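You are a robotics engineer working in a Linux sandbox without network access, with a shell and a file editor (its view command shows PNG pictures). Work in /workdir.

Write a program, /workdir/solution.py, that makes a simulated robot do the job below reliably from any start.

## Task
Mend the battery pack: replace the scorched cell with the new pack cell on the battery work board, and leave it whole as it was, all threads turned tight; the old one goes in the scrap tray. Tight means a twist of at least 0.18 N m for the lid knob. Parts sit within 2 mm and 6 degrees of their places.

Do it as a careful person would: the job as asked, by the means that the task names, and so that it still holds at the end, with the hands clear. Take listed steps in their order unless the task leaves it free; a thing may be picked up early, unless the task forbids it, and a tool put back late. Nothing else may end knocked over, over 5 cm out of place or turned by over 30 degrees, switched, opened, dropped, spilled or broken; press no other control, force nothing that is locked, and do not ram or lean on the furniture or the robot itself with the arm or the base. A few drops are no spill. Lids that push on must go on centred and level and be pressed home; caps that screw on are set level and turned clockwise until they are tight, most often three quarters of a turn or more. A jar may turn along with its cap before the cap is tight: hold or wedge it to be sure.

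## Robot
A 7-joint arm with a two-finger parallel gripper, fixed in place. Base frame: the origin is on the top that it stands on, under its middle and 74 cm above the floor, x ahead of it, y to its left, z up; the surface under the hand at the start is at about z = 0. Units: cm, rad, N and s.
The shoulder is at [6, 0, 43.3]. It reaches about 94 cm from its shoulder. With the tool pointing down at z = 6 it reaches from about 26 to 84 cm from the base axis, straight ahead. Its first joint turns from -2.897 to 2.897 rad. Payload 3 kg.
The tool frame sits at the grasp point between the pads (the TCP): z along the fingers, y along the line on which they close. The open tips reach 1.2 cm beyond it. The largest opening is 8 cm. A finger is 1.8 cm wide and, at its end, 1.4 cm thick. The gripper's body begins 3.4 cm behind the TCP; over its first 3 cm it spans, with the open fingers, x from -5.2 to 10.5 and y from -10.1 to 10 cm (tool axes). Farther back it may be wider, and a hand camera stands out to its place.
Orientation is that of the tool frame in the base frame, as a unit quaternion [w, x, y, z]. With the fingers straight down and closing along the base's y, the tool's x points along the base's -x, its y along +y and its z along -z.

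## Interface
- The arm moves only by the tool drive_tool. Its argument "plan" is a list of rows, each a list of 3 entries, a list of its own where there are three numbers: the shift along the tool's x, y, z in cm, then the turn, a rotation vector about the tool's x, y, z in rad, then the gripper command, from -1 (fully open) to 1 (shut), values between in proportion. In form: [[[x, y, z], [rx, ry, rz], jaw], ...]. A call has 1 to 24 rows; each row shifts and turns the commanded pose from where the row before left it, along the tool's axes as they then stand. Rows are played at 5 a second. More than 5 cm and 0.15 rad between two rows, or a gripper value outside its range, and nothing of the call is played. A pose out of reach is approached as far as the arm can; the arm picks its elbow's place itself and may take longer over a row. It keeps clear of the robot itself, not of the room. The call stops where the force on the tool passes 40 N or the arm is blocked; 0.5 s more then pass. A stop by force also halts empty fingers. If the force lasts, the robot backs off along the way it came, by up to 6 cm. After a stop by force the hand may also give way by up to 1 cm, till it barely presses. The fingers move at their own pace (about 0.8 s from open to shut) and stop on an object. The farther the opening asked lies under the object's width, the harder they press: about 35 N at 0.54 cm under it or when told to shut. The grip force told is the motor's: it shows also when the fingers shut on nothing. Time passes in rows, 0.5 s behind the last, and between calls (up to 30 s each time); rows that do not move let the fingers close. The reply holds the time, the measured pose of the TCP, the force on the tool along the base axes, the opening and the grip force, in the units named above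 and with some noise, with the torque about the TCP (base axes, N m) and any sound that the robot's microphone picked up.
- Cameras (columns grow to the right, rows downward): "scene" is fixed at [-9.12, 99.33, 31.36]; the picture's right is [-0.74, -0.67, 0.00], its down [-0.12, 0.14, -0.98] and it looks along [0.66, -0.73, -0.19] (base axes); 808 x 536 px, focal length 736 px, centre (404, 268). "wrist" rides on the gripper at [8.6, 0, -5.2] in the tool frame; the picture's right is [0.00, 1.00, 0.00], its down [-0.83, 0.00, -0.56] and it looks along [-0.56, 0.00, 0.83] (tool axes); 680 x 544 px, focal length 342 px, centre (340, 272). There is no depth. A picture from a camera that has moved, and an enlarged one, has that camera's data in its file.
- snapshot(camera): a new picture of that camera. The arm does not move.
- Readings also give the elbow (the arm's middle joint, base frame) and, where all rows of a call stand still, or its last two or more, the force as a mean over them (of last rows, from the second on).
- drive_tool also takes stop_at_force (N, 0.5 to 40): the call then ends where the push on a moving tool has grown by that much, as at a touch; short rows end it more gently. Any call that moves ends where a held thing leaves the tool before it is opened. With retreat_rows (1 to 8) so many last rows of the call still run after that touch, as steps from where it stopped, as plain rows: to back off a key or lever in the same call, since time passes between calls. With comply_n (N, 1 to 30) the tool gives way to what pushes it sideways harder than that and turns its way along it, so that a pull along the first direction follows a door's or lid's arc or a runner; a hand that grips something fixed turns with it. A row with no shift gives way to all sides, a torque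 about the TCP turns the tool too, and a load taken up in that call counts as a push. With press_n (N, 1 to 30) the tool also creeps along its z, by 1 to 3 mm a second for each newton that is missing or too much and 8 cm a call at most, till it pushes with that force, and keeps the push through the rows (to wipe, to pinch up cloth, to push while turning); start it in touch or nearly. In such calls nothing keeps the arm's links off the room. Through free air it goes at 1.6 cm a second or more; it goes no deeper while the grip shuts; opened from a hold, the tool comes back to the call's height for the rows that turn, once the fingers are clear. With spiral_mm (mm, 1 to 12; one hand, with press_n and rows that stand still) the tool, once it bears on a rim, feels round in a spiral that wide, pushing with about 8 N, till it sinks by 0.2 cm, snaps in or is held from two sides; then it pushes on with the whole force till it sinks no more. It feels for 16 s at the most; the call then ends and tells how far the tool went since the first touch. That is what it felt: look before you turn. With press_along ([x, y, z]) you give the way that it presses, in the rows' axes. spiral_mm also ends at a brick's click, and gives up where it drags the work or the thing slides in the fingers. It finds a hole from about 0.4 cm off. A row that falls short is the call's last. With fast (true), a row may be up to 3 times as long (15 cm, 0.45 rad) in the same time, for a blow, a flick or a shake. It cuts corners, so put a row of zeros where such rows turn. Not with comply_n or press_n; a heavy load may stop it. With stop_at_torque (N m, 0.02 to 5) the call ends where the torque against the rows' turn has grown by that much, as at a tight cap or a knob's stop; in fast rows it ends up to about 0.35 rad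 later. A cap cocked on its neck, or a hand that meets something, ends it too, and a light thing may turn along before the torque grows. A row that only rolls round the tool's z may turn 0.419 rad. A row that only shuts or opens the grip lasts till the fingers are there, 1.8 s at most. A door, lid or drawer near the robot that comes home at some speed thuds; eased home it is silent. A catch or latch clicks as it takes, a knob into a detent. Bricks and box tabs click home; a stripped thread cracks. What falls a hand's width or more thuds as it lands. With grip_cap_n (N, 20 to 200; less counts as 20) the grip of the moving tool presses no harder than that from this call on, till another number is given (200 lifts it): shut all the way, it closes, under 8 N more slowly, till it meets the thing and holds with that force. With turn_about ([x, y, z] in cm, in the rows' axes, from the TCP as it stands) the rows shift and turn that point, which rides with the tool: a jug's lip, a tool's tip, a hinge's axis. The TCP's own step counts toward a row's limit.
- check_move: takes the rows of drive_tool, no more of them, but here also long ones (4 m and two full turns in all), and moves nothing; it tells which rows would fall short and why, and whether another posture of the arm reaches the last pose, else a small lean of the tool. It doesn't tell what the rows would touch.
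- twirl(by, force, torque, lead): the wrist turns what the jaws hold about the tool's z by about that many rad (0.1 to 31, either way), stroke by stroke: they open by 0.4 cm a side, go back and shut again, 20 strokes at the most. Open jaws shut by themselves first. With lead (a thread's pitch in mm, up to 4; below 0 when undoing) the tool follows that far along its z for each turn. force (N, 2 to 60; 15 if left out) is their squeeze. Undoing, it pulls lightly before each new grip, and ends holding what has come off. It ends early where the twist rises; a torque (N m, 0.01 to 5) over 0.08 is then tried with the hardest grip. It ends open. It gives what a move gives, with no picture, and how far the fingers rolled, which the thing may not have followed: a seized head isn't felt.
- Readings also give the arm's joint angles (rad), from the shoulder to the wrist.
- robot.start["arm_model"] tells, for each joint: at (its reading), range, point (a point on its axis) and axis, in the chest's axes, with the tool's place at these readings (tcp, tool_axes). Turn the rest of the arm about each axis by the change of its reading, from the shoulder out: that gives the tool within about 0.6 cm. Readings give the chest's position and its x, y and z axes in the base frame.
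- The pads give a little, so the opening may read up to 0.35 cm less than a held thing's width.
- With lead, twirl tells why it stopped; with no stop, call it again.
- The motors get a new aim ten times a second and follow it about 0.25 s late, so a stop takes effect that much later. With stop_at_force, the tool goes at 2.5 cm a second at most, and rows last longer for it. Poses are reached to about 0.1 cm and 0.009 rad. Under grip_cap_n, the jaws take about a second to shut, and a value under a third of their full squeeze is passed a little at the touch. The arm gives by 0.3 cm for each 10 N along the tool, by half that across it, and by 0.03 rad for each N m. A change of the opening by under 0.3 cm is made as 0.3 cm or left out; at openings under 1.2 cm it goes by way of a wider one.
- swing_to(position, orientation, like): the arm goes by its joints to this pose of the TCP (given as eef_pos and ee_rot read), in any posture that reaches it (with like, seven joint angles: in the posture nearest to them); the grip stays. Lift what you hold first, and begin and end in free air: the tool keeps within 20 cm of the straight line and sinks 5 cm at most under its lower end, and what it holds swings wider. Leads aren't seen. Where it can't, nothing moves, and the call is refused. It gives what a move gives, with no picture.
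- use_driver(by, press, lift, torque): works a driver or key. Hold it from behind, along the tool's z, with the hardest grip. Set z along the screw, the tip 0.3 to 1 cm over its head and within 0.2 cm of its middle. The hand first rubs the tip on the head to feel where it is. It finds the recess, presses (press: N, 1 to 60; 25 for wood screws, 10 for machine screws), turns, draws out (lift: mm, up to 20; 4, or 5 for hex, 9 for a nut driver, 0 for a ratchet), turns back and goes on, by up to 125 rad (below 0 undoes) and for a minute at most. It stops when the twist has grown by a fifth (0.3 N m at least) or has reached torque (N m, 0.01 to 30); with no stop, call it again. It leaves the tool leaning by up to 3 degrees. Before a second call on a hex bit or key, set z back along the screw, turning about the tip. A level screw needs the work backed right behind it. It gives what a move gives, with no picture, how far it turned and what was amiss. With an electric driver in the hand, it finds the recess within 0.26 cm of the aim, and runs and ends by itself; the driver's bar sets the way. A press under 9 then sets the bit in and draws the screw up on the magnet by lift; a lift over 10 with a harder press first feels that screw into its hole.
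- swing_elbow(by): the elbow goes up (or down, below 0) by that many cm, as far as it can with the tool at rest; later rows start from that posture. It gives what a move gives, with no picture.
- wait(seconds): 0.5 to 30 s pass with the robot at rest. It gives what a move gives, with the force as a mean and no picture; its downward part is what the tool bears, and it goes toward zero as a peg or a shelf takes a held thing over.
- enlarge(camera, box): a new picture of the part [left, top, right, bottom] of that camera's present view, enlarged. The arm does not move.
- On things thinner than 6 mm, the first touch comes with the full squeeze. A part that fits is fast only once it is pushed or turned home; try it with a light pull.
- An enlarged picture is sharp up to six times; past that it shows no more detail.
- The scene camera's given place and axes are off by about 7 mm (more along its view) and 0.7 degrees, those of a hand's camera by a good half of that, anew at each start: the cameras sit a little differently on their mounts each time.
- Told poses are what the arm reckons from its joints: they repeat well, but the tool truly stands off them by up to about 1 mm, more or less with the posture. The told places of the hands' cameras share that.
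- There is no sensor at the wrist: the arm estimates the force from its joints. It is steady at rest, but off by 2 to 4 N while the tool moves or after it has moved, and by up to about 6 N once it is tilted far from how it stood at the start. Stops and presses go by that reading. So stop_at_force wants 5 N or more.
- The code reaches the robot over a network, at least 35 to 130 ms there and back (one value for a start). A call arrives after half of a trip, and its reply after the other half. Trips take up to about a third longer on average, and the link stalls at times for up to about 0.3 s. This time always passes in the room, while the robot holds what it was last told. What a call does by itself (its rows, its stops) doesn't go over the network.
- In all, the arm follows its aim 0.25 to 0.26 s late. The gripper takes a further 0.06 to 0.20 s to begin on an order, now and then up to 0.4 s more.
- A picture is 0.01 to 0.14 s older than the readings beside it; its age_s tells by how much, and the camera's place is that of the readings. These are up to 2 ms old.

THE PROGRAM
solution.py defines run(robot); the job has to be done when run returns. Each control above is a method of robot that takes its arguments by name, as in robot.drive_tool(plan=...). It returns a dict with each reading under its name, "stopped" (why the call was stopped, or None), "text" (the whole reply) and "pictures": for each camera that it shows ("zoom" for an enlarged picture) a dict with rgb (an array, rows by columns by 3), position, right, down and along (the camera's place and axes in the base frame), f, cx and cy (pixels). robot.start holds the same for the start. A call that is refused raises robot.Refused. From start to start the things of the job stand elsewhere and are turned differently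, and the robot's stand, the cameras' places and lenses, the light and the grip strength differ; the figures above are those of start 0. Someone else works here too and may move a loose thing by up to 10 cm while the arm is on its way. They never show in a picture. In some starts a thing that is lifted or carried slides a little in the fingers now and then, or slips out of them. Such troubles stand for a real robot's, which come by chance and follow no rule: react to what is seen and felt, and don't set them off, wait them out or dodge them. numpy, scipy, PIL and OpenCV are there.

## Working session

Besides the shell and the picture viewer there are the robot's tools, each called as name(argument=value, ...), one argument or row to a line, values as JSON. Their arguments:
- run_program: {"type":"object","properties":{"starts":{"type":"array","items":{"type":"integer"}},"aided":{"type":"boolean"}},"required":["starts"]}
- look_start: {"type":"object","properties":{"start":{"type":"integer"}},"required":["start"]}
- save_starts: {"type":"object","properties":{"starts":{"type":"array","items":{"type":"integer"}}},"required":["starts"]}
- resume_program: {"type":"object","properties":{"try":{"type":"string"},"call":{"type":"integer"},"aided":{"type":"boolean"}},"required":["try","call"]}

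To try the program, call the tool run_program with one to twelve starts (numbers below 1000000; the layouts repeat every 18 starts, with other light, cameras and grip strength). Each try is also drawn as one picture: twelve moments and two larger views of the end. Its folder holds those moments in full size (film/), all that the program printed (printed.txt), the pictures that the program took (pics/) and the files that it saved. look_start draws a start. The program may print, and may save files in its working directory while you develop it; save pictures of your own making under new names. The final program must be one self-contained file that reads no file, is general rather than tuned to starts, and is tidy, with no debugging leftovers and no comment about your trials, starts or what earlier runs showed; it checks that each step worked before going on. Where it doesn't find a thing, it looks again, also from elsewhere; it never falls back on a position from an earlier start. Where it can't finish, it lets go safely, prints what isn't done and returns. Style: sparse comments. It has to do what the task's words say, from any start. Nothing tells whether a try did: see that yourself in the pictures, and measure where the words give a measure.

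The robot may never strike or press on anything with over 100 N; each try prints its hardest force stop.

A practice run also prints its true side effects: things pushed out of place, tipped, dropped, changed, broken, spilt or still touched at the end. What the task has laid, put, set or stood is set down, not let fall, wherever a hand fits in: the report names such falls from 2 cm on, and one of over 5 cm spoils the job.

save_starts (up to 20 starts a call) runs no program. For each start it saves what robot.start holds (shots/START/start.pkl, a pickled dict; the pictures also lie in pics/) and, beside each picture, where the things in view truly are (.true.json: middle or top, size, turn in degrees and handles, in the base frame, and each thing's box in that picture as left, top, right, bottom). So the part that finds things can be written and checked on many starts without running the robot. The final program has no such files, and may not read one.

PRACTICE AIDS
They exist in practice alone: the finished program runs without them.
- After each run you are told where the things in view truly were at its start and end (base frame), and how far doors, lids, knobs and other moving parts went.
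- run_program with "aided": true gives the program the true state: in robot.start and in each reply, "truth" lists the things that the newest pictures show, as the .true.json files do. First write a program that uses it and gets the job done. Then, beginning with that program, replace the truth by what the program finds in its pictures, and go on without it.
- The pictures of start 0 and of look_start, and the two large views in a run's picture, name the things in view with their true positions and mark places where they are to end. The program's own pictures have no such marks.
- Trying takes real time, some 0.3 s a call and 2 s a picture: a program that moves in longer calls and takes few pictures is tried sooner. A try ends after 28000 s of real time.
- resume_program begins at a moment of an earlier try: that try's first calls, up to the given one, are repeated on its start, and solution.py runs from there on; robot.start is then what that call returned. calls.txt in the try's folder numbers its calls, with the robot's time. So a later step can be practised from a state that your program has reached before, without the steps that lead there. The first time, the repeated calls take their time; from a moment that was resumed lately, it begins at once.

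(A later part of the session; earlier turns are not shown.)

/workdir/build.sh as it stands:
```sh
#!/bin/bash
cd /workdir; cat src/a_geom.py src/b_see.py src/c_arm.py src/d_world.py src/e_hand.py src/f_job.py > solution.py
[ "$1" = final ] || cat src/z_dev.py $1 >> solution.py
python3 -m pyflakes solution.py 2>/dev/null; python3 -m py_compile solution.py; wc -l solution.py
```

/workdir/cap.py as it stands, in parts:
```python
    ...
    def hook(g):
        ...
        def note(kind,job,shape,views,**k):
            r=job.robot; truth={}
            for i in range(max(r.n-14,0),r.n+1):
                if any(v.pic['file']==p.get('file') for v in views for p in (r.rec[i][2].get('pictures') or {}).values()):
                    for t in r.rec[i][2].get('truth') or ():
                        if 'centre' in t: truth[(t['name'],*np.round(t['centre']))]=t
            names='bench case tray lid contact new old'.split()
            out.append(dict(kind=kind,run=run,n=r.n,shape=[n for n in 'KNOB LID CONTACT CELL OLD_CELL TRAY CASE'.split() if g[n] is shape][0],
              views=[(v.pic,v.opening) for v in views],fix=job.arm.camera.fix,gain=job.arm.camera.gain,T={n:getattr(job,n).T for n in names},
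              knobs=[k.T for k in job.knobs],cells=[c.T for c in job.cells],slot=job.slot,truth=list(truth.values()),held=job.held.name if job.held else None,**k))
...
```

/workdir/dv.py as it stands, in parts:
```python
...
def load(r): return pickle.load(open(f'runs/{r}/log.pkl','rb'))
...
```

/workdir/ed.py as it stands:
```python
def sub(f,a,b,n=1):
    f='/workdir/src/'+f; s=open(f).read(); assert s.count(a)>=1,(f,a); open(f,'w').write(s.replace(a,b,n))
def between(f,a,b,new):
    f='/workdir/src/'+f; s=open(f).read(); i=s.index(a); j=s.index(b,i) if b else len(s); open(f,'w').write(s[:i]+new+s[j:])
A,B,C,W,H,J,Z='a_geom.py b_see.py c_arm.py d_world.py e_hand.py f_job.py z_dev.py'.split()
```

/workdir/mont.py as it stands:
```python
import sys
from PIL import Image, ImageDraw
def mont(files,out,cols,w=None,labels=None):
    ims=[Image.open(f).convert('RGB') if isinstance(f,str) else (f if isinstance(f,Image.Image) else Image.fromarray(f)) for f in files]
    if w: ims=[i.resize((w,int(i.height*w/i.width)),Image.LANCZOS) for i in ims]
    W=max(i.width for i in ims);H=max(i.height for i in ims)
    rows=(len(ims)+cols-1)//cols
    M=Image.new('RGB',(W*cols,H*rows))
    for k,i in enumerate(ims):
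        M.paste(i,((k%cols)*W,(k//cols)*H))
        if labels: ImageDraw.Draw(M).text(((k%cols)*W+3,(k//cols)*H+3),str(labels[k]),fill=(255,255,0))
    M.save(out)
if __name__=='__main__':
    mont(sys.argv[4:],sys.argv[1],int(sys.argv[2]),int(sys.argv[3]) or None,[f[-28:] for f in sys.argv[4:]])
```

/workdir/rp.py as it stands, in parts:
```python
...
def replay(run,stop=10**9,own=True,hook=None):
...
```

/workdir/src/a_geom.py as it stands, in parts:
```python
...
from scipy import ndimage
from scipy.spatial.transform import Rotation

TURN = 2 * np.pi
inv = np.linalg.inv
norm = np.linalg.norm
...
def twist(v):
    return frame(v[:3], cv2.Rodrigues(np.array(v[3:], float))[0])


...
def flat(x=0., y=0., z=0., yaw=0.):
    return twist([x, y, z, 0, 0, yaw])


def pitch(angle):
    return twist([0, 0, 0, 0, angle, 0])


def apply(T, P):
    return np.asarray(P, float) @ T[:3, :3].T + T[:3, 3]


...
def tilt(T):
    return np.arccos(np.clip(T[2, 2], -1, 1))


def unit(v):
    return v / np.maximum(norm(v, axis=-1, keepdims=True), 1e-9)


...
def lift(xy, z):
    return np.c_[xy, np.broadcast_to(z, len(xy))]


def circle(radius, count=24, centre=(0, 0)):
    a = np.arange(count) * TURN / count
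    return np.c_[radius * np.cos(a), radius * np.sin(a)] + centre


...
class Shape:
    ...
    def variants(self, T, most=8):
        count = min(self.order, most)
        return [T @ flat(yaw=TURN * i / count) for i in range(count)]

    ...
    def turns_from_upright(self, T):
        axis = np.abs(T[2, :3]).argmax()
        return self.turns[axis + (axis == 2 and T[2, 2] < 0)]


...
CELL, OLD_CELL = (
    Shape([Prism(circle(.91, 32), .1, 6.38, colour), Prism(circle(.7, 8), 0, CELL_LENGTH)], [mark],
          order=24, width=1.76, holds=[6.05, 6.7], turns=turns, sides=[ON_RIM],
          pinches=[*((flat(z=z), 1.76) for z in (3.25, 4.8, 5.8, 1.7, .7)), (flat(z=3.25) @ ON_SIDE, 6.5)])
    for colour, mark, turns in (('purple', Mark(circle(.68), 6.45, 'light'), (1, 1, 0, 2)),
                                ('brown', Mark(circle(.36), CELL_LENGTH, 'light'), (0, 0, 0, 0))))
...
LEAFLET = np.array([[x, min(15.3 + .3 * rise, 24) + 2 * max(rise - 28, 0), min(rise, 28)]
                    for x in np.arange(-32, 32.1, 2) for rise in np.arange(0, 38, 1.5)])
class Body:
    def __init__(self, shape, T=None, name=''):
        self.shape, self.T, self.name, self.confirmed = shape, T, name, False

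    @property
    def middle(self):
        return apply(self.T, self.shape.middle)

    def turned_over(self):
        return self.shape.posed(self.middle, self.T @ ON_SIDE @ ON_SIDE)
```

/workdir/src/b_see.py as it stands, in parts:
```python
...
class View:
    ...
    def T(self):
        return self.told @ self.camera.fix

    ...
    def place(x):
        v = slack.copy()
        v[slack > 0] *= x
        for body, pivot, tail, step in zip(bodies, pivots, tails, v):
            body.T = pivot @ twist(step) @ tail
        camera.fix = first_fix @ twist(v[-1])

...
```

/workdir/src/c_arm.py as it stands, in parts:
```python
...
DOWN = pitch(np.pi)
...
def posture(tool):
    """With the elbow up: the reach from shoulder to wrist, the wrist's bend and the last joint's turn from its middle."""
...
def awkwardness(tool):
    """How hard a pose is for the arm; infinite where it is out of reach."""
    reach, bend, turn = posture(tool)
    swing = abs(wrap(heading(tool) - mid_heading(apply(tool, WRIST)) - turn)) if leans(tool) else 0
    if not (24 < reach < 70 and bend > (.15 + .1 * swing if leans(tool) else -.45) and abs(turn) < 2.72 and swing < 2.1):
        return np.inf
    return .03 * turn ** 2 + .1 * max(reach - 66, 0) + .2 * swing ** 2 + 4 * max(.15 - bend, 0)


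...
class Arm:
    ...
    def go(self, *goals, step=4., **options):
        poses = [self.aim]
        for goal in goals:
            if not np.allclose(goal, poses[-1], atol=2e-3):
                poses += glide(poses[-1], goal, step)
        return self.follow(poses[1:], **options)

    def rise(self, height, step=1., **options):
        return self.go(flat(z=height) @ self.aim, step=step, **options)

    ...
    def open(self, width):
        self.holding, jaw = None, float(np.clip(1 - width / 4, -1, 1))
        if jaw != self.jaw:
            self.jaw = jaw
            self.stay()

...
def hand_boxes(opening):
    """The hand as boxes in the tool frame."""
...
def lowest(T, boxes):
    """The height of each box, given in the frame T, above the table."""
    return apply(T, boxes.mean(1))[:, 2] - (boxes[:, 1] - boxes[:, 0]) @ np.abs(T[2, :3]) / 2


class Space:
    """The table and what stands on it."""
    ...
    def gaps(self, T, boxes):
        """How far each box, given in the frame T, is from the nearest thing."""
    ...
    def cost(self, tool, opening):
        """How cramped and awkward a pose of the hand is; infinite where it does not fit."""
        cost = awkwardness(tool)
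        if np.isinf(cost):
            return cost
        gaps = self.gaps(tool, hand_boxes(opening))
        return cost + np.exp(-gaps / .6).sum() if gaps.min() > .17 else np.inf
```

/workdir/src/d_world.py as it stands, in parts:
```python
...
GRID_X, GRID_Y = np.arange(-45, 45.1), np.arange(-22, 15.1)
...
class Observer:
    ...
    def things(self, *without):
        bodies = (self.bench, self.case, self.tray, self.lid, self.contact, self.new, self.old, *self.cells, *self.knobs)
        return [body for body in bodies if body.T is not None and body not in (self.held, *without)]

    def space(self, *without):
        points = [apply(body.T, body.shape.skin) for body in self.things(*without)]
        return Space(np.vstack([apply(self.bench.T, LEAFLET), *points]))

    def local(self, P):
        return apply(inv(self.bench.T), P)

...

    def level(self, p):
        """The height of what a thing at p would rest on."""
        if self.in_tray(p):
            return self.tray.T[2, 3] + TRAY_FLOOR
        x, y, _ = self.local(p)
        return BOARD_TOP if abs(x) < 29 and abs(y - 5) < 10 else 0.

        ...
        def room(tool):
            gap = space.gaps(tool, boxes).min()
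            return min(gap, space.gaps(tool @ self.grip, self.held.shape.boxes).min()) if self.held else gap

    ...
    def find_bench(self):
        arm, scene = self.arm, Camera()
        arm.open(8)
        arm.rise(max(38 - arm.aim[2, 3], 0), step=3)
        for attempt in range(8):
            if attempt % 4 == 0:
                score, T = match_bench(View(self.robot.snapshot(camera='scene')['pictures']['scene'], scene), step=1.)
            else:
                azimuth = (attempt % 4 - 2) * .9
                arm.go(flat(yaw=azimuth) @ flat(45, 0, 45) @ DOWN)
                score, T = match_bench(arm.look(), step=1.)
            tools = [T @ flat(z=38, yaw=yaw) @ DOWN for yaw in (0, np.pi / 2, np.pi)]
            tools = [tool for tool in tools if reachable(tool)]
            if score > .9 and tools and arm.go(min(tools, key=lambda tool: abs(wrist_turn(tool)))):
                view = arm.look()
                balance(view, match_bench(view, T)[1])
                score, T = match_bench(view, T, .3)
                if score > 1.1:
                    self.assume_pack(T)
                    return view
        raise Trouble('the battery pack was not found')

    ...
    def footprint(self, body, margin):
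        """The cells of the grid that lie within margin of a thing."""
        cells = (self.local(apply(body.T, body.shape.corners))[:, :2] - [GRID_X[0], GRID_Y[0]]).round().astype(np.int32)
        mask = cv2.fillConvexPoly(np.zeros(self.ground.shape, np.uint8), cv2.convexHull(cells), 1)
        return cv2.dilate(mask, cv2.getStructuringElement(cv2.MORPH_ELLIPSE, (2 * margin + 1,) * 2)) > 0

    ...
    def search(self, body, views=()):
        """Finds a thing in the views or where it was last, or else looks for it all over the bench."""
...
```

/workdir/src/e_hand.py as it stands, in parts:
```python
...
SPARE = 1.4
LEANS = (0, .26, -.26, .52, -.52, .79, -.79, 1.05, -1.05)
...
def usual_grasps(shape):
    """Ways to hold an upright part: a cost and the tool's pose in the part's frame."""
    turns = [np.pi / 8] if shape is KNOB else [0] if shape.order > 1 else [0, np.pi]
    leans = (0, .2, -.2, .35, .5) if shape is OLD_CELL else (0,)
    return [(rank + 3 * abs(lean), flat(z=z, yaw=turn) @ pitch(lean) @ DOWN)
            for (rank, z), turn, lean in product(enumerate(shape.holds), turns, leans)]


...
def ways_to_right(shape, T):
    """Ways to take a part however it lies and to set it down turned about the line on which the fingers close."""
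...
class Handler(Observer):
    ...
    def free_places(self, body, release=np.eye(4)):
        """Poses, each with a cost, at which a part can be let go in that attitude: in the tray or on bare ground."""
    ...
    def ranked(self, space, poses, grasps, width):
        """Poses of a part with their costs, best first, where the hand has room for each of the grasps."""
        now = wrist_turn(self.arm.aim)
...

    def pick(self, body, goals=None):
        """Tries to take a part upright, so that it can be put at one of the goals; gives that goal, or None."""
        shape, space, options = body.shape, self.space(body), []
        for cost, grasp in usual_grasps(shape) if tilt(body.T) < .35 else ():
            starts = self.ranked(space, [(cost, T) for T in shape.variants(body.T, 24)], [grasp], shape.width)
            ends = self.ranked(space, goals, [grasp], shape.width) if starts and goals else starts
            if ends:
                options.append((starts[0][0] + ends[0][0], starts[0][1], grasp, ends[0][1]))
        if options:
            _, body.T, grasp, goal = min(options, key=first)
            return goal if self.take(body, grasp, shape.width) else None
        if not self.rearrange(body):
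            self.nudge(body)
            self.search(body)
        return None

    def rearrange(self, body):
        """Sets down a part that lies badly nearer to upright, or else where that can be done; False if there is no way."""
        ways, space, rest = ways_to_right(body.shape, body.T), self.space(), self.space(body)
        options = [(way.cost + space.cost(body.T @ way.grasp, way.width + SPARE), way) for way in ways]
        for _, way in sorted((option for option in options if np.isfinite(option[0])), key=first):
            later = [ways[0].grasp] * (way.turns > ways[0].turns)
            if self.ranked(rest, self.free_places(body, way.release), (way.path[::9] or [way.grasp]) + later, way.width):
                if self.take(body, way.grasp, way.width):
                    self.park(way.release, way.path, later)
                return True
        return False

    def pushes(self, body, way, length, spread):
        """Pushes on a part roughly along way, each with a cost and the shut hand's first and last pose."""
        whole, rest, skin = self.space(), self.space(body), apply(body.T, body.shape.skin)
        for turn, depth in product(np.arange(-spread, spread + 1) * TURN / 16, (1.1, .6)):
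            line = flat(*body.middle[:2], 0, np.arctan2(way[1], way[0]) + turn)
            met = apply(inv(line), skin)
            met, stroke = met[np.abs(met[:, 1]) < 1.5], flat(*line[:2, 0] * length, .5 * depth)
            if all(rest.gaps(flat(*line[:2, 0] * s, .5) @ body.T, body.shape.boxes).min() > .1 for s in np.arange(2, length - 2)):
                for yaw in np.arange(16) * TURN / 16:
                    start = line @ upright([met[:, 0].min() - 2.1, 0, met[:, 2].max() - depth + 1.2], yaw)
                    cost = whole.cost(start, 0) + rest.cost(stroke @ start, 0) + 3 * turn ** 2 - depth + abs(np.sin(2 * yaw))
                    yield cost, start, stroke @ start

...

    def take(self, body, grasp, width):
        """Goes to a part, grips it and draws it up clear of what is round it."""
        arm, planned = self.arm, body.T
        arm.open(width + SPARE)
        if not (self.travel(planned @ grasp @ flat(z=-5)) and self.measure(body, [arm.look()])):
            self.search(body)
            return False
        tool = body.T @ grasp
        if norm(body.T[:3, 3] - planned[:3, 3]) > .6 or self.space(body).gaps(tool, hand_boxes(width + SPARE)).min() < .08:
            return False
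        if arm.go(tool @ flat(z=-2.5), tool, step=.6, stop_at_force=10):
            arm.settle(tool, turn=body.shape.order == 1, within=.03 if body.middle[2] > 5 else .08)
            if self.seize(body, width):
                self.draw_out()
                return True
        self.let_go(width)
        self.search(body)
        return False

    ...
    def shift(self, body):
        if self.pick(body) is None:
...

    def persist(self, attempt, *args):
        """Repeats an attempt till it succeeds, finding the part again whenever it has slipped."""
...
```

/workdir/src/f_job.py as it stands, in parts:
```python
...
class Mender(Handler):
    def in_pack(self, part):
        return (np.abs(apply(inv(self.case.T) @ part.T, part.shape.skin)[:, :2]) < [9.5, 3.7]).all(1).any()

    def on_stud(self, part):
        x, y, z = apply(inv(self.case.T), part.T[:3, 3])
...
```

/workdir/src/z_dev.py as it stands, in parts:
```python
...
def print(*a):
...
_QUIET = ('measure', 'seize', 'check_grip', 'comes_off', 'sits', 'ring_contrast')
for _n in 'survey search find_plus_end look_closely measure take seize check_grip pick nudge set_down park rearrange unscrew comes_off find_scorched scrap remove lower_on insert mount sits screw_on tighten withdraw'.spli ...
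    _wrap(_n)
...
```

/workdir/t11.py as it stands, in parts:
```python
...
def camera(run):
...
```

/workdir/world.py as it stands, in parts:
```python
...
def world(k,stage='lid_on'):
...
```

```bash
cd /workdir; cat > stuck.py <<'E'
"""world state from a run's log at its first failed rearrange"""
from world import *
import re
def state(run,nth=0):
    k=int(run.split('start')[1])%18; j=world(k); L=open(f'/workdir/runs/{run}/log.txt').read().split('\n')
    rec=pickle.load(open(f'/workdir/runs/{run}/rec.pkl','rb'))
    by={b.name:b for b in (j.tray,j.lid,j.contact,j.new,j.old,*j.knobs)}; c=0
    for l in L:
        m=re.match(r'<< (search|set_down|rearrange|sits|screw_on) (.*?) +(True|False)? *\[([^\]]*)\]',l)
        if m and m[2] in by:
            b=by[m[2]]; x,y,z,h,t=map(float,m[4].split()); h,t=np.radians([h,t])
            if m[1]=='rearrange' and m[3]=='False':
                if c==nth: return j,b,(x,y,z,h,t)
                c+=1
            b.T=j.bench.T@flat(x,y,z,h)@pitch(t)
            if b is j.old and len(j.cells)==5 and z<2.1: j.cells.pop(3)
E
cat > cap2.py <<'E'
import sys,pickle
from rp import *
out={}
for run in sys.argv[2:]:
    def hook(g):
        H=g['Handler']
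        def nudge(job,body):
            names='bench case tray lid contact new old'.split()
            out[run]=dict(T={n:getattr(job,n).T for n in names},knobs=[k.T for k in job.knobs],cells=[c.T for c in job.cells],slot=job.slot,ground=job.ground,name=body.name,n=job.robot.n)
            raise Stop
        H.nudge=nudge
    job,g,rec=replay(run,hook=hook); print(run,job.robot.n,run in out,flush=True)
    pickle.dump(out,open(sys.argv[1],'wb'))
E
rm stuck.py; (timeout 570 python3 cap2.py v/st_a.pkl 020_start101 020_start103 020_start104 > v/c1.txt 2>&1 & timeout 570 python3 cap2.py v/st_b.pkl 020_start107 020_start114 020_start115 > v/c2.txt 2>&1; wait); cat v/c1.txt v/c2.txt; grep -h "<< nudge" runs/020_start{101,107,114}/log.txt | cut -c1-100 | awk 'NR%4==1'
```

```text
020_start101 431 True
020_start103 79 True
020_start104 252 True
020_start107 346 True
020_start114 311 True
020_start115 127 True
<< nudge second lid knob  [12.38 -9.07  0.   13.64  0.  ] cpu 1.3
<< nudge second lid knob  [ 12.37  -9.06   0.   -31.48   0.  ] cpu 1.1
<< nudge second lid knob  [ 12.36  -9.06   0.   -31.73   0.  ] cpu 1.2
<< nudge contact board  [  -1.9    -7.08    1.55 -173.73  176.95] cpu 0.4
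<< nudge contact board  [  -1.93   -7.07    1.6  -173.63  177.81] cpu 0.7
<< nudge contact board  [  -1.93   -7.06    1.61 -173.73  177.94] cpu 0.6
<< nudge contact board  [  -1.92   -7.06    1.57 -173.71  177.93] cpu 0.4
<< nudge contact board  [ -3.76  -9.3    1.44 172.97 180.  ] cpu 0.2
<< nudge contact board  [ -3.76  -9.29   1.44 172.94 180.  ] cpu 0.2
<< nudge contact board  [ -3.76  -9.29   1.44 172.92 180.  ] cpu 0.2
```

```bash
cd /workdir; cat > stuck.py <<'E'
from world import *
import sys
def states():
    S={}
    for f in sorted(glob.glob('/workdir/v/st_*.pkl')): S.update(pickle.load(open(f,'rb')))
    for run,c in S.items():
        j=world(0)
        for n,T in c['T'].items(): getattr(j,n).T=T
        for k,T in zip(j.knobs,c['knobs']): k.T=T
        j.cells=[Body(CELL,T) for T in c['cells']]; j.slot=c['slot']; j.ground=c['ground']
        yield run,j,next(b for b in (j.lid,j.contact,j.new,j.old,*j.knobs) if b.name==c['name'])
if __name__=='__main__':
  for run,j,b in states():
    print('==',run,b.name,j.local(b.middle),round(np.degrees(tilt(b.T))),'| others',[(o.name[:6],j.local(o.middle).round(0)[:2].tolist()) for o in j.things(b) if o.name and o.middle[2]<5.2])
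    ways=ways_to_right(b.shape,b.T); sp=j.space(); out=[]
    for w in ways:
        tool=b.T@w.grasp; gaps=sp.gaps(tool,hand_boxes(w.width+SPARE)); L=inv(j.bench.T)@tool
        out.append((round(float(gaps.min()),2),np.flatnonzero(gaps<.17).tolist(),round(float(awkwardness(tool)),1),np.round(posture(tool),1).tolist(),L[:3,2].round(1).tolist(),L[:3,3].round(1).tolist(),w.width,w.turns))
    print(len(ways),'ways; free',sum(o[0]>.17 for o in out),'free+reach',sum(o[0]>.17 and np.isfinite(o[2]) for o in out))
    seen=set()
    for o in sorted(out,key=lambda o:(len(o[1]),-o[0])):
        if (str(o[1]),str(o[4])) not in seen and len(seen)<5: seen.add((str(o[1]),str(o[4]))); print('  ',o)
E
python3 stuck.py
```

```text
== 020_start101 second lid knob [12.38 -9.07  0.74] 0 | others [('scrap ', [21.0, 1.0]), ('scorch', [17.0, 1.0])]
176 ways; free 49 free+reach 0
   (0.5, [], inf, [70.1, 0.9, 1.6], [0.0, 0.0, -1.0], [12.4, -9.1, 1.7], 2.65, 0)
   (0.41, [], inf, [71.4, 1.1, 1.2], [0.3, 0.4, -0.9], [12.2, -9.4, 1.9], 2.65, 0)
   (0.41, [], inf, [78.1, 1.5, 1.7], [-0.1, 0.5, -0.9], [12.5, -9.4, 1.9], 2.65, 0)
   (0.38, [], inf, [73.6, 1.3, 1.6], [-0.1, 0.2, -1.0], [12.4, -9.0, 1.8], 2.65, 0)
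   (0.38, [], inf, [70.3, 0.9, 0.8], [0.1, 0.2, -1.0], [12.4, -9.0, 1.8], 2.65, 0)
== 020_start103 first lid knob [-8.21 -3.86  2.32] 35 | others [('scrap ', [21.0, 1.0]), ('new ce', [-25.0, 3.0])]
54 ways; free 0 free+reach 0
   (0.0, [7], 0.1, [55.4, 0.8, 1.9], [-0.0, 0.5, -0.9], [-8.2, -4.4, 3.1], 2.65, 0)
   (0.0, [6], 0.1, [59.9, 1.2, -1.2], [-0.0, 0.7, -0.7], [-8.2, -4.5, 3.1], 2.65, 0)
   (0.0, [2, 7], 0.1, [51.1, 0.5, 1.5], [-0.0, 0.3, -1.0], [-8.2, -4.3, 3.2], 2.65, 0)
   (0.0, [3, 6], 0.1, [55.4, 0.8, -1.2], [-0.0, 0.5, -0.9], [-8.2, -4.4, 3.1], 2.65, 0)
   (0.0, [2, 7], 0.1, [55.1, 0.8, 1.9], [-0.0, 0.5, -0.9], [-8.2, -4.1, 3.3], 2.65, 0)
== 020_start104 new cell [ 3.44 -7.91  1.59] 76 | others [('scrap ', [21.0, 1.0]), ('lid', [1.0, -25.0]), ('contac', [2.0, -18.0]), ('scorch', [21.0, 1.0]), ('first ', [-7.0, -11.0]), ('second', [5.0, -11.0])]
68 ways; free 7 free+reach 7
   (0.57, [], 0.1, [59.9, 0.9, -1.4], [0.1, 0.5, -0.9], [3.4, -8.0, 2.5], 1.76, 1)
   (0.5, [], 0.1, [62.8, 1.2, -1.3], [0.2, 0.7, -0.7], [3.8, -6.8, 2.8], 1.76, 1)
   (0.31, [], 0.0, [56.7, 0.5, 1.2], [0.1, 0.2, -1.0], [3.4, -8.1, 2.3], 1.76, 1)
   (0.16, [7], 0.1, [62.3, 1.2, -1.3], [0.2, 0.7, -0.7], [4.0, -5.9, 3.1], 1.76, 1)
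   (0.14, [7], 0.1, [66.0, 1.5, -1.3], [0.2, 0.8, -0.5], [4.0, -6.1, 2.9], 1.76, 1)
== 020_start107 contact board [-1.88 -7.05  0.83] 177 | others [('scrap ', [21.0, 1.0]), ('lid', [0.0, -19.0]), ('scorch', [19.0, 1.0]), ('first ', [-9.0, -11.0]), ('second', [7.0, -10.0])]
53 ways; free 0 free+reach 0
   (0.0, [2, 7], 0.5, [55.0, 0.7, -1.3], [0.7, 0.1, -0.7], [-6.5, -7.6, 2.0], np.float64(2.57), 0)
   (0.0, [6, 7], inf, [51.8, 0.1, -2.9], [0.3, 0.1, -1.0], [-8.2, -7.8, 1.8], 2.55, 2)
   (0.0, [2, 6, 7], 0.5, [54.8, 0.7, -1.3], [0.7, 0.1, -0.7], [-6.8, -7.6, 2.0], np.float64(2.57), 0)
   (0.0, [0, 1, 7], inf, [57.6, 0.5, -3.1], [-0.0, 0.0, -1.0], [-1.9, -7.1, 1.8], 2.55, 2)
   (0.0, [0, 1, 6], 0.0, [55.5, 0.4, 0.1], [-0.0, 0.0, -1.0], [-5.4, -7.5, 1.7], 2.55, 2)
== 020_start114 contact board [-3.73 -9.27  0.72] 180 | others [('scrap ', [21.0, 1.0]), ('lid', [7.0, -15.0]), ('scorch', [20.0, 1.0]), ('first ', [-7.0, -11.0]), ('second', [-1.0, -7.0])]
55 ways; free 0 free+reach 0
   (0.0, [6], inf, [45.5, 0.7, -0.9], [0.7, -0.1, -0.7], [-8.3, -8.7, 2.0], np.float64(2.57), 0)
   (0.0, [7], inf, [40.9, -0.3, 3.0], [0.3, -0.0, -1.0], [-10.4, -8.4, 1.7], 2.55, 2)
   (0.0, [6], 1.8, [40.9, -0.3, -0.2], [0.3, -0.0, -1.0], [-10.4, -8.4, 1.7], 2.55, 2)
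   (0.0, [7], inf, [47.3, 0.4, -1.0], [0.5, -0.1, -0.9], [-10.3, -8.5, 1.9], 2.55, 2)
   (0.0, [6], inf, [47.3, 0.4, 2.1], [0.5, -0.1, -0.9], [-10.3, -8.5, 1.9], 2.55, 2)
== 020_start115 second lid knob [10.08 -3.88  2.79] 89 | others [('scrap ', [21.0, 1.0]), ('new ce', [-5.0, -10.0]), ('first ', [5.0, -13.0])]
102 ways; free 4 free+reach 4
   (0.39, [], 0.1, [64.9, 1.1, 1.9], [-0.2, 0.5, -0.9], [10.3, -4.5, 3.4], 2.65, 2)
   (0.2, [], 0.4, [69.7, 1.5, -1.3], [-0.2, 0.7, -0.7], [10.3, -4.6, 3.2], 2.65, 2)
   (0.15, [8], 0.4, [69.5, 1.5, -1.3], [-0.2, 0.7, -0.7], [10.3, -4.4, 3.3], 2.65, 1)
   (0.01, [9], 0.1, [64.7, 1.1, 1.9], [-0.2, 0.5, -0.9], [10.2, -4.1, 3.1], 2.65, 1)
   (0.0, [2], 0.1, [60.4, 0.7, 1.6], [-0.1, 0.2, -1.0], [10.1, -4.0, 3.2], 2.65, 1)
```

```bash
cd /workdir; cat > t28.py <<'E'
from stuck import *
for run,j,b in states():
    if run[-3:] not in ('104','115'): continue
    print(run); print('\n'.join(''.join(' ' if np.isnan(v) else '.' if v==0 else 'b' for v in row) for row in j.ground[::-2]))
    ways,space,rest=ways_to_right(b.shape,b.T),j.space(),j.space(b)
    options=[(way.cost+space.cost(b.T@way.grasp,way.width+SPARE),way) for way in ways]
    for c,way in sorted((o for o in options if np.isfinite(o[0])),key=first)[:4]:
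        later=[ways[0].grasp]*(way.turns>ways[0].turns); P=j.free_places(b,way.release)
        print(round(c,1),way.turns,len(P),len(j.ranked(rest,P,[way.grasp],way.width)),len(j.ranked(rest,P,later,way.width)) if later else '',len(j.ranked(rest,P,[way.grasp]+later,way.width)),lowest(P[0][1]@way.grasp,hand_boxes(3)).min().round(2),later and lowest(P[0][1]@later[0],hand_boxes(3)).min().round(2))
E
python3 t28.py
```

```text
020_start104
...............                                                             ...............
...............  bbbbbbbbbbbbbbbbbbbbbbbbbbbbbbbbbbbbbbbbbbbbbbbbbbbbbbbbb  ...............
...............  bbbbbbbbbbbbbbbbbbbbbbbbbbbbbbbbbbbbbbbbbbbbbbbbbbbbbbbbb  ...............
...............  bbbbbbbbbbbbbbbbbbbbbbbbbbbbbbbbbbbbbbbbbbbbbbbbbbbbbbbbb  ...............
...............  bbbbbbbbbbbbbbbbbbbbbbbbbbbbbbbbbbbbbbbbbbbbbbbbbbbbbbbbb  ...............
...............  bbbbbbbbbbbbbbbbbbbbbbbbbbbbbbbbbbbbbbbbbbb                ...............
...............  bbbbbbbb  bbbbbbbbbb                  bbbbb                ...............
...............  bbbbbb      bbbbbbb                   bbbbb                ...............
...............  bbbbbbbb    bbbbbbb                   bbbbb                ...............
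    ...........  bbbbbbbb     bbbbbbb                 bbbbbb             b  ...............
     ......................................................................................
       ....................................................................................
        ...................................................................................
         ..................................................................................
          .................................................................................
       ....................................................................................
...........................................................................................
...........................................................................................
...........................................................................................
10.2 1 359 155 0 0 0.39 -1.18
10.9 1 359 140 0 0 0.43 -1.18
11.0 1 359 143 0 0 0.39 -1.18
11.4 1 359 136 0 0 0.43 -1.18
020_start115
...............                                                             ...............
...............  bbbbbbbbbbbbbbbbbbbbbbbbbbbbbbbbbbbbbbbbbbbbbbbbbbbbbbbbb  ...............
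...............  bbbbbbbbbbbbbbbbbbbbbbbbbbbbbbbbbbbbbbbbbbbbbbbbbbbbbbbbb  ...............
...............  bbbbbbbbbbbbbbbbbbbbbbbbbbbbbbbbbbbbbbbbbbbbbbbbbbbbbbbbb  ...............
...............  bbbbbbbbbbbbbbbbbbbbbbbbbbbbbbbbbbbbbbbbbbbbbbbbbbbbbbbbb  ...............
...............  bbbbbbbbbbbbbbbbbbbbbbbbbbbbbbbbbbbbbbbbbbb                ...............
...............  bbbbbbbb bbbbbbbbbbb                  bbbbb                ...............
...............  bbbbbbbb    bbbbbbb                   bbbbb                ...............
     ..........  bbbbbbbbb  bbbbbbbb                   bbbbb                ...............
      .........  bbbbbbbb     bbbbbbb                 bbbbbb             b  ...............
       ..................................         .........................................
        ...................................................................................
         ............................... ..................................................
          .................................................................................
           ................................................................................
       ....................................................................................
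  .........................................................................................
...........................................................................................
...........................................................................................
21.2 2 367 69 0 0 0.32 -15.91
21.2 2 367 67 0 0 0.25 -15.77
22.1 2 367 69 0 0 0.38 -15.91
22.8 2 367 68 0 0 0.25 -15.54
```

```bash
cd /workdir; python3 - <<'E'
from ed import *
sub(C,"24 < reach < 70 ","24 < reach < 71 ")
sub(H,"            later = [ways[0].grasp] * (way.turns > ways[0].turns)\n","            later = [ways[0].grasp] * bool(way.turns > ways[0].turns and way.release[2, :3] @ body.T[2, :3] > .99)\n")
between(H,"    def pushes(self","    def take(self",'''    def make_room(self, body):
        """Moves the nearest loose part away from one that it crowds; False where none can be moved."""
        space = Space(apply(body.T, body.shape.skin))
        loose = [(space.gaps(other.T, other.shape.boxes).min(), other) for other in self.things(body)
                 if other in (self.lid, self.contact, self.new, *self.knobs) and not self.in_pack(other)]
        for gap, other in sorted(loose, key=first):
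            if gap < 3 and self.best_grasp(other):
                self.ground[self.footprint(body, 7)] = np.nan
                self.persist(self.shift, other)
                return True
        return False

    def drags(self, body, way, length, spread):
        """Ways to draw a part roughly along way under the shut fingertips: a cost, the hand's pose and the stroke."""
        shape, whole, rest = body.shape, self.space(), self.space(body)
        strokes = []
        for turn in np.arange(-spread, spread + 1) * TURN / 16:
            stroke = length * apply(flat(yaw=turn), unit(way * [1, 1, 0]))
            rolls = shape.order > 8 and abs(stroke @ body.T[:3, 2]) < .9 * length
            steps = np.arange(2, length - 1) / length
            if not rolls and all(rest.gaps(flat(*s * stroke + [0, 0, .5]) @ body.T, shape.boxes).min() > .1 for s in steps):
                strokes.append((turn ** 2, stroke))
        skin = apply(body.T, shape.skin)
        for aside in (0, -5, 5) if shape.order == 1 else (0,):
            patch = skin[norm(skin[:, :2] - (body.middle + aside * body.T[:3, 0])[:2], axis=1) < 1.6]
            spot = patch[patch[:, 2] > patch[:, 2].max() - .1].mean(0)
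            for yaw, lean in product(np.arange(16) * TURN / 16, LEANS[:7]):
                tool = flat(*spot, yaw) @ pitch(lean) @ DOWN @ flat(.9 * np.sign(-lean), 0, -1.2)
                cost = whole.cost(flat(z=.6) @ tool, 0) + abs(lean) + .2 * abs(aside)
                for extra, stroke in strokes if np.isfinite(cost) else ():
                    yield cost + extra + sum(rest.cost(flat(*s * stroke) @ tool, 0) for s in (.5, 1)), tool, stroke

    def drag(self, body):
        """Draws along a part that the fingers cannot get round: off its edge, or else towards a free place."""
        arm, shape = self.arm, body.shape
        places = self.ranked(self.space(body), self.free_places(body), [usual_grasps(shape)[0][1]], shape.width)
        wishes = [(-body.T[:3, 2], 3, 1)] * (shape.turns_from_upright(body.T) is None)
        wishes += [(apply(T, shape.middle) - body.middle, 5.5, 5) for _, T in places[:1]]
        for wish in wishes:
            cost, tool, stroke = min(self.drags(body, *wish), key=first, default=(np.inf, None, None))
            if np.isfinite(cost):
                arm.open(0)
                if self.travel(flat(z=.8) @ tool):
                    arm.rise(-1.1, step=.2, stop_at_force=6)
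                    arm.go(flat(*stroke) @ arm.aim, step=.3, press_n=6, press_along=(-tool[2, :3]).round(3).tolist())
                    body.T = flat(*.7 * stroke) @ body.T
                    arm.rise(5)
                arm.open(shape.width + SPARE)
                return

''')
between(H,"    def pick(self","    def rearrange(self",'''    def best_grasp(self, body, goals=None):
        """For an upright part: a cost, its pose, the grasp and the one of the goals to put it at; None without room."""
        shape, space, options = body.shape, self.space(body), []
        for cost, grasp in usual_grasps(shape) if tilt(body.T) < .35 else ():
            starts = self.ranked(space, [(cost, T) for T in shape.variants(body.T, 24)], [grasp], shape.width)
            ends = self.ranked(space, goals, [grasp], shape.width) if starts and goals else starts
            if ends:
                options.append((starts[0][0] + ends[0][0], starts[0][1], grasp, ends[0][1]))
        return min(options, key=first, default=None)

    def pick(self, body, goals=None):
        """Tries to take a part upright, so that it can be put at one of the goals; gives that goal, or None."""
        if best := self.best_grasp(body, goals):
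            _, body.T, grasp, goal = best
            return goal if self.take(body, grasp, body.shape.width) else None
        if not (self.rearrange(body) or self.make_room(body)):
            self.drag(body)
            self.search(body)
        return None

''')
sub(J,'''    def in_pack(self, part):
        return (np.abs(apply(inv(self.case.T) @ part.T, part.shape.skin)[:, :2]) < [9.5, 3.7]).all(1).any()

''','')
sub(W,'''    def level(self, p):''','''    def in_pack(self, part):
        return (np.abs(apply(inv(self.case.T) @ part.T, part.shape.skin)[:, :2]) < [9.5, 3.7]).all(1).any()

    def level(self, p):''')
sub(Z,"pick nudge set_down","pick drag make_room set_down")
E
cat > t27.py <<'E'
from stuck import *
class A(Exception): pass
for run,j,b in states():
    def travel(T): raise A(T)
    j.travel=travel; j.arm.open=lambda w:None
    d=j.drags
    def drags(*a):
        o=sorted(d(*a),key=first); L=inv(j.bench.T)
        if o and np.isfinite(o[0][0]): T=L@o[0][1]; print('   drag',len(o),round(o[0][0],1),'tcp',T[:3,3],'z',T[:3,2],'x',T[:3,0],'tipz %.2f'%lowest(T,hand_boxes(0)).min(),'stroke',L[:3,:3]@o[0][2])
        else: print('   no drag',len(o))
        return o
    j.drags=drags
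    print(run,b.name,j.local(b.middle),'top %.2f'%apply(b.T,b.shape.corners)[:,2].max()); t=time.time()
    for f in (j.pick,j.drag):
        try: f(b)
        except A as a: print('  ',f.__name__,'->',j.local(a.args[0][:3,3]),'%.1fs'%(time.time()-t))
        except Exception as e: print('  ',f.__name__,repr(e))
E
python3 t27.py; python3 --version
```

```text
020_start101 second lid knob [12.38 -9.07  0.74] top 1.47
   pick -> [12.38 -9.07  6.6 ] 0.0s
   drag 72 2.2 tcp [12.38 -9.05  2.67] z [-0.  0. -1.] x [ 0. -1. -0.] tipz 1.47 stroke [-5.34 -1.33  0.  ]
   drag -> [12.38 -9.05  3.47] 0.9s
020_start103 first lid knob [-8.21 -3.86  2.32] top 3.66
   pick -> [-24.62   3.42  12.45] 0.3s
   drag 81 2.1 tcp [-8.24 -4.69  4.16] z [ 0.    0.5  -0.87] x [0.   0.87 0.5 ] tipz 2.66 stroke [-1.46 -5.3   0.  ]
   drag -> [-8.24 -4.69  4.96] 1.2s
020_start104 new cell [ 3.44 -7.91  1.59] top 3.22
   pick -> [ 3.02 -9.32  7.1 ] 0.7s
   drag 12 4.3 tcp [ 3.34 -7.79  3.6 ] z [ 0.1   0.24 -0.97] x [-0.37 -0.89 -0.26] tipz 2.21 stroke [-2.37 -4.96  0.  ]
   drag -> [ 3.34 -7.79  4.4 ] 1.2s
020_start107 contact board [-1.88 -7.05  0.83] top 1.72
   pick -> [  7.15 -10.     6.6 ] 0.7s
   drag 28 2.5 tcp [-1.74 -8.17  2.49] z [ 0.    0.26 -0.97] x [-0.   -0.97 -0.26] tipz 1.09 stroke [-5.49  0.32  0.  ]
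   drag -> [-1.74 -8.17  3.29] 1.7s
020_start114 contact board [-3.73 -9.27  0.72] top 1.44
   pick -> [  7.1  -15.11   6.6 ] 0.6s
   no drag 0
020_start115 second lid knob [10.08 -3.88  2.79] top 4.19
   pick -> [11.1  -6.82  7.71] 1.0s
   drag 168 1.6 tcp [11.11 -3.65  5.03] z [-0.26 -0.   -0.97] x [-0.97 -0.    0.26] tipz 3.64 stroke [ 1.86 -5.18  0.  ]
   drag -> [11.11 -3.65  5.83] 2.2s
Python 3.13.15
```

```bash
cd /workdir; python3 - <<'E'
from ed import *
sub(A,"from scipy.spatial.transform import Rotation","from scipy.spatial.distance import cdist\nfrom scipy.spatial.transform import Rotation")
sub(A,'''    def turned_over(self):''','''    @property
    def skin(self):
        return apply(self.T, self.shape.skin)

    def turned_over(self):''')
sub(W,"        points = [apply(body.T, body.shape.skin) for body in self.things(*without)]\n        return Space(np.vstack([apply(self.bench.T, LEAFLET), *points]))","        return Space(np.vstack([apply(self.bench.T, LEAFLET), *(body.skin for body in self.things(*without))]))")
sub(W,"apply(inv(self.case.T) @ part.T, part.shape.skin)","apply(inv(self.case.T), part.skin)")
between(H,"    def make_room(self","    def take(self",'''    def make_room(self, body):
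        """Moves a loose part away from one that it crowds; False where there is none to move."""
        loose = [(cdist(body.skin, other.skin).min(), other) for other in self.things(body)
                 if other in (self.lid, self.contact, self.new, *self.knobs) and not self.in_pack(other)]
        for gap, other in sorted(loose, key=first):
            if gap < 3.5 and self.best_grasp(other):
                self.ground[self.footprint(body, 7)] = np.nan
                self.shift(other)
                return True
        return False

    def strokes(self, body):
        """Shifts that would tip a part off its edge or bring it out into the open, each with a cost."""
        shape, rest, skin = body.shape, self.space(body), body.skin[::5]
        heights = rest.points[:, 2] - skin[:, 2].min()
        for way in lift(circle(1., 16), 0):
            along, end = way @ body.T[:3, 2], skin + 5.5 * way
            rolls = shape.order > 8 and abs(along) < .9
            clear = all(rest.gaps(flat(*s * way + [0, 0, .5]) @ body.T, shape.boxes).min() > .1 for s in (1.5, 3, 4.5))
            if shape.turns_from_upright(body.T) is None and along < -.75:
                yield 10 * along, 3 * way
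            elif clear and not rolls and self.local(end)[:, 1].min() > GRID_Y[0]:
                gaps = cdist(rest.points[:, :2], end[:, :2])
                yield sum(10 * np.exp(-gaps[heights > z].min(0) / scale).mean() for z, scale in ((.3, 2), (4.5, 6))), 5.5 * way

    def drags(self, body):
        """Ways to draw a part along under the shut fingertips: a cost, the hand's pose and the stroke."""
        whole, rest, skin, strokes = self.space(), self.space(body), body.skin, list(self.strokes(body))
        for aside in (0, -5, 5) if body.shape.order == 1 else (0,):
            patch = skin[norm(skin[:, :2] - (body.middle + aside * body.T[:3, 0])[:2], axis=1) < 1.6]
            spot = patch[patch[:, 2] > patch[:, 2].max() - .25].mean(0)
            for yaw, lean in product(np.arange(16) * TURN / 16, LEANS[:7]):
                tool = flat(*spot, yaw) @ pitch(lean) @ DOWN @ flat(.9 * np.sign(lean), 0, -1.2)
                cost = whole.cost(flat(z=.6) @ tool, 0) + abs(lean) + .2 * abs(aside)
                for crowding, stroke in strokes if np.isfinite(cost) else ():
                    yield cost + crowding + sum(rest.cost(flat(*s * stroke) @ tool, 0) for s in (.5, 1)) / 2, tool, stroke

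    def drag(self, body):
        """Draws along a part that the fingers cannot get round."""
        arm = self.arm
        cost, tool, stroke = min(self.drags(body), key=first, default=(np.inf, None, None))
        if np.isfinite(cost):
            arm.open(0)
            if self.travel(flat(z=.8) @ tool):
                arm.rise(-1.1, step=.2, stop_at_force=6)
                arm.go(flat(*stroke) @ arm.aim, step=.3, press_n=6, press_along=(-tool[2, :3]).round(3).tolist())
                body.T = flat(*.7 * stroke) @ body.T
                arm.rise(5)
            arm.open(body.shape.width + SPARE)

''')
E
python3 t27.py
cat > mkres.py <<'E'
"""mkres.py: writes x7.py, which takes up the job from the captured stuck states"""
import pickle,glob,base64,zlib,numpy as np,re
S={}
for f in sorted(glob.glob('v/st_*.pkl')): S.update(pickle.load(open(f,'rb')))
out=[]
for run,c in S.items():
    rec=pickle.load(open(f'runs/{run}/rec.pkl','rb')); log=open(f'runs/{run}/log.txt').read()
    cam=re.search(r'CAM \[([^\]]*)\] \[([^\]]*)\]',log); n=c['n']
    t=[x['time'] for _,_,x in rec[:n+1] if 'time' in x][-1]
    calls=[l.split() for l in open(f'runs/{run}/calls.txt') if l[0].isdigit()]
    k=[int(l[0]) for l in calls if abs(float(l[1])-t)<.06 and l[3] not in('snapshot','enlarge')][-1]
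    pos=[x['eef_pos'] for _,_,x in rec[:n+1] if 'eef_pos' in x][-1]
    L=lambda T: None if T is None else np.round(T,5).tolist()
    out.append(dict(pos=pos,T={a:L(T) for a,T in c['T'].items()},knobs=L(c['knobs']),cells=L(c['cells']),slot=None if c['slot'] is None else float(c['slot']),name=c['name'],
        ground=[''.join(' ' if np.isnan(v) else '.' if v==0 else 'b' for v in r) for r in c['ground']],fix=list(map(float,cam[1].split())),gain=list(map(float,cam[2].split()))))
    print(run,'call',k,c['name'])
open('x7.py','w').write('\n_S = '+repr(out)+'''
def _steps(self):
    c = min(_S, key=lambda c: norm(np.array(c['pos']) - self.robot.start['eef_pos']))
    for n, T in c['T'].items(): getattr(self, n).T = None if T is None else np.array(T)
    for k, T in zip(self.knobs, c['knobs']): k.T = np.array(T)
    self.cells = [Body(CELL, np.array(T)) for T in c['cells']]; self.slot = c['slot']
    self.ground = np.array([[{' ': np.nan, '.': 0, 'b': 1.4}[v] for v in r] for r in c['ground']])
    self.arm.camera.fix, self.arm.camera.gain = twist(c['fix']), np.float32(c['gain']); self.arm.jaw = 1 - self.arm.opening / 4
    b = next(b for b in self.things() if b.name == c['name']); b.confirmed = True
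    if _DRAG: return [('drag', lambda: (self.drag(b), self.search(b))), ('shift', self.shift, b)]
    return [('shift', self.shift, b)]
Mender.steps = _steps
_DRAG = True
''')
E
python3 mkres.py; ./build.sh x7.py
```

```text
020_start101 second lid knob [12.38 -9.07  0.74] top 1.47
   pick -> [12.38 -9.07  6.6 ] 0.0s
   drag 121 3.3 tcp [12.4  -9.03  2.65] z [-0.  0. -1.] x [ 0. -1. -0.] tipz 1.45 stroke [-2.09 -5.09  0.  ]
   drag -> [12.4  -9.03  3.45] 0.8s
020_start103 first lid knob [-8.21 -3.86  2.32] top 3.66
   drag 144 5.2 tcp [-8.32 -3.56  5.02] z [ 0.    0.71 -0.7 ] x [0.   0.7  0.71] tipz 3.52 stroke [-0.02 -5.5   0.  ]
   pick -> [-8.32 -3.56  5.82] 1.2s
   drag 144 5.2 tcp [-8.32 -3.56  5.02] z [ 0.    0.71 -0.7 ] x [0.   0.7  0.71] tipz 3.52 stroke [-0.02 -5.5   0.  ]
   drag -> [-8.32 -3.56  5.82] 2.0s
020_start104 new cell [ 3.44 -7.91  1.59] top 3.22
   pick -> [ 3.02 -9.32  7.1 ] 0.8s
   drag 25 6.8 tcp [ 3.7  -6.35  3.96] z [-0.    0.26 -0.97] x [ 0.   -0.97 -0.26] tipz 2.56 stroke [-2.1  -5.08  0.  ]
   drag -> [ 3.7  -6.35  4.76] 1.2s
020_start107 contact board [-1.88 -7.05  0.83] top 1.72
   pick -> [ -8.81 -11.18   6.6 ] 0.7s
   drag 156 7.9 tcp [-1.61 -6.19  2.86] z [ 0.    0.26 -0.97] x [-0.   -0.97 -0.26] tipz 1.46 stroke [ 5.08 -2.12  0.  ]
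   drag -> [-1.61 -6.19  3.66] 2.2s
020_start114 contact board [-3.73 -9.27  0.72] top 1.44
   pick -> [  7.1  -15.11   6.6 ] 0.6s
   no drag 0
020_start115 second lid knob [10.08 -3.88  2.79] top 4.19
   pick -> [11.1  -6.82  7.71] 0.9s
   drag 147 4.6 tcp [ 9.86 -3.49  5.59] z [-0.19  0.46 -0.87] x [-0.33  0.8   0.5 ] tipz 4.09 stroke [ 0.01 -5.5   0.  ]
   drag -> [ 9.86 -3.49  6.39] 1.7s
020_start101 call 432 second lid knob
020_start103 call 79 first lid knob
020_start104 call 253 new cell
020_start107 call 348 contact board
020_start114 call 313 contact board
020_start115 call 127 second lid knob
1896 solution.py
```

resume_program(
  try="020_start103",
  call=79,
  aided=true,
)

```text
start 103: the program ran to its end; ended at 412 s after 134 calls; force stops 0; side effects: none; picture: runs/021_start103/film.png
truly, at the start (base frame, cm): pack cell middle [57.6, 16.9, 5.4], turned 45.0 degrees; pack cell middle [59.1, 18.4, 5.4], turned 45.0 degrees; pack cell middle [60.7, 20.0, 5.4], turned 45.0 degrees; pack cell middle [40.9, 5.0, 4.7], turned -21.0 degrees; pack cell middle [63.7, 23.0, 5.4], turned 45.0 degrees; pack lid middle [60.7, 20.0, 9.6], turned 45.0 degrees; lid knob middle [55.9, 15.2, 11.4], turned 45.0 degrees; lid knob middle [65.5, 24.8, 11.4], turned 45.0 degrees; scorched cell middle [62.2, 21.5, 5.4], turned 45.0 degrees; scrap top [74.6, 35.0, 1.8], turned 45.0 degrees; battery pack leaflet middle [41.1, 39.8, 13.3], turned 45.0 degrees
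truly, at the end (base frame, cm): pack cell middle [57.6, 16.9, 5.5], turned 45.0 degrees; pack cell middle [59.1, 18.4, 5.5], turned 45.0 degrees; pack cell middle [60.7, 19.9, 5.5], turned 45.0 degrees; pack cell middle [40.9, 5.0, 4.7], turned -21.0 degrees; pack cell middle [63.7, 22.9, 5.4], turned 45.0 degrees; pack lid middle [60.6, 19.9, 9.7], turned 45.0 degrees; lid knob middle [59.4, 3.1, 0.8], turned 136.0 degrees; lid knob middle [65.5, 24.7, 11.4], turned 45.0 degrees; scorched cell middle [62.2, 21.4, 5.5], turned 45.0 degrees; scrap top [74.6, 35.0, 1.8], turned 45.0 degrees; cell case middle [60.6, 19.9, 6.4], turned 45.0 degrees; battery work board middle [57.1, 23.5, 1.6], turned 45.0 degrees; scrap tray middle [74.6, 35.0, 2.5], turned 45.0 degrees; battery pack leaflet middle [41.1, 39.8, 13.3], turned 45.0 degrees
```

resume_program(
  try="020_start107",
  call=348,
  aided=true,
)

```text
start 107: the program ran to its end; ended at 960 s after 225 calls; force stops 0; side effects: none; picture: runs/022_start107/film.png
truly, at the start (base frame, cm): pack cell middle [61.2, 6.3, 5.4], turned 45.0 degrees; pack cell middle [62.7, 7.8, 5.4], turned 45.0 degrees; pack cell middle [64.2, 9.4, 5.4], turned 45.0 degrees; pack cell middle [53.4, -4.9, 4.7], turned 30.0 degrees; pack cell middle [67.2, 12.4, 5.4], turned 45.0 degrees; pack lid middle [64.2, 9.4, 9.6], turned 45.0 degrees; lid knob middle [59.4, 4.5, 11.4], turned 45.0 degrees; lid knob middle [69.0, 14.2, 11.4], turned 45.0 degrees; scorched cell middle [65.7, 10.9, 5.4], turned 45.0 degrees; scrap top [78.1, 24.4, 1.8], turned 45.0 degrees; grey work t-shirt middle [20.9, -39.6, 4.4], its own corners (two of the hem, then the upper outer ends) [[28.1, -45.7, 0.3], [18.9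, -40.2, 0.2], [35.7, -36.2, 1.2], [21.6, -48.7, 0.1]], the middle of its top edge [15.4, -29.6, 0.5], 12% lying open
truly, at the end (base frame, cm): pack cell middle [61.2, 6.3, 5.5], turned 46.0 degrees; pack cell middle [62.7, 7.8, 5.5], turned 46.0 degrees; pack cell middle [64.2, 9.3, 5.5], turned 46.0 degrees; pack cell middle [65.7, 10.9, 5.5], turned -35.0 degrees; pack cell middle [67.2, 12.4, 5.5], turned 45.0 degrees; contact board middle [72.9, 5.1, 0.8], turned 52.0 degrees; pack lid middle [77.8, -4.0, 1.1], turned 45.0 degrees; lid knob middle [62.8, -8.9, 0.8], turned 136.0 degrees; lid knob middle [77.6, 6.8, 0.8], turned 79.0 degrees; scorched cell middle [77.1, 23.1, 5.1], turned 50.0 degrees; scrap top [78.1, 24.4, 1.8], turned 45.0 degrees; cell case middle [64.2, 9.4, 6.4], turned 45.0 degrees; battery work board middle [60.7, 12.9, 1.6], turned 45.0 degrees; scrap tray middle [78.1, 24.4, 2.5], turned 45.0 degrees; battery pack leaflet middle [43.9, 28.2, 13.3], turned 50.0 degrees
Stopped: repeated attempts failed. Not done: shift
```

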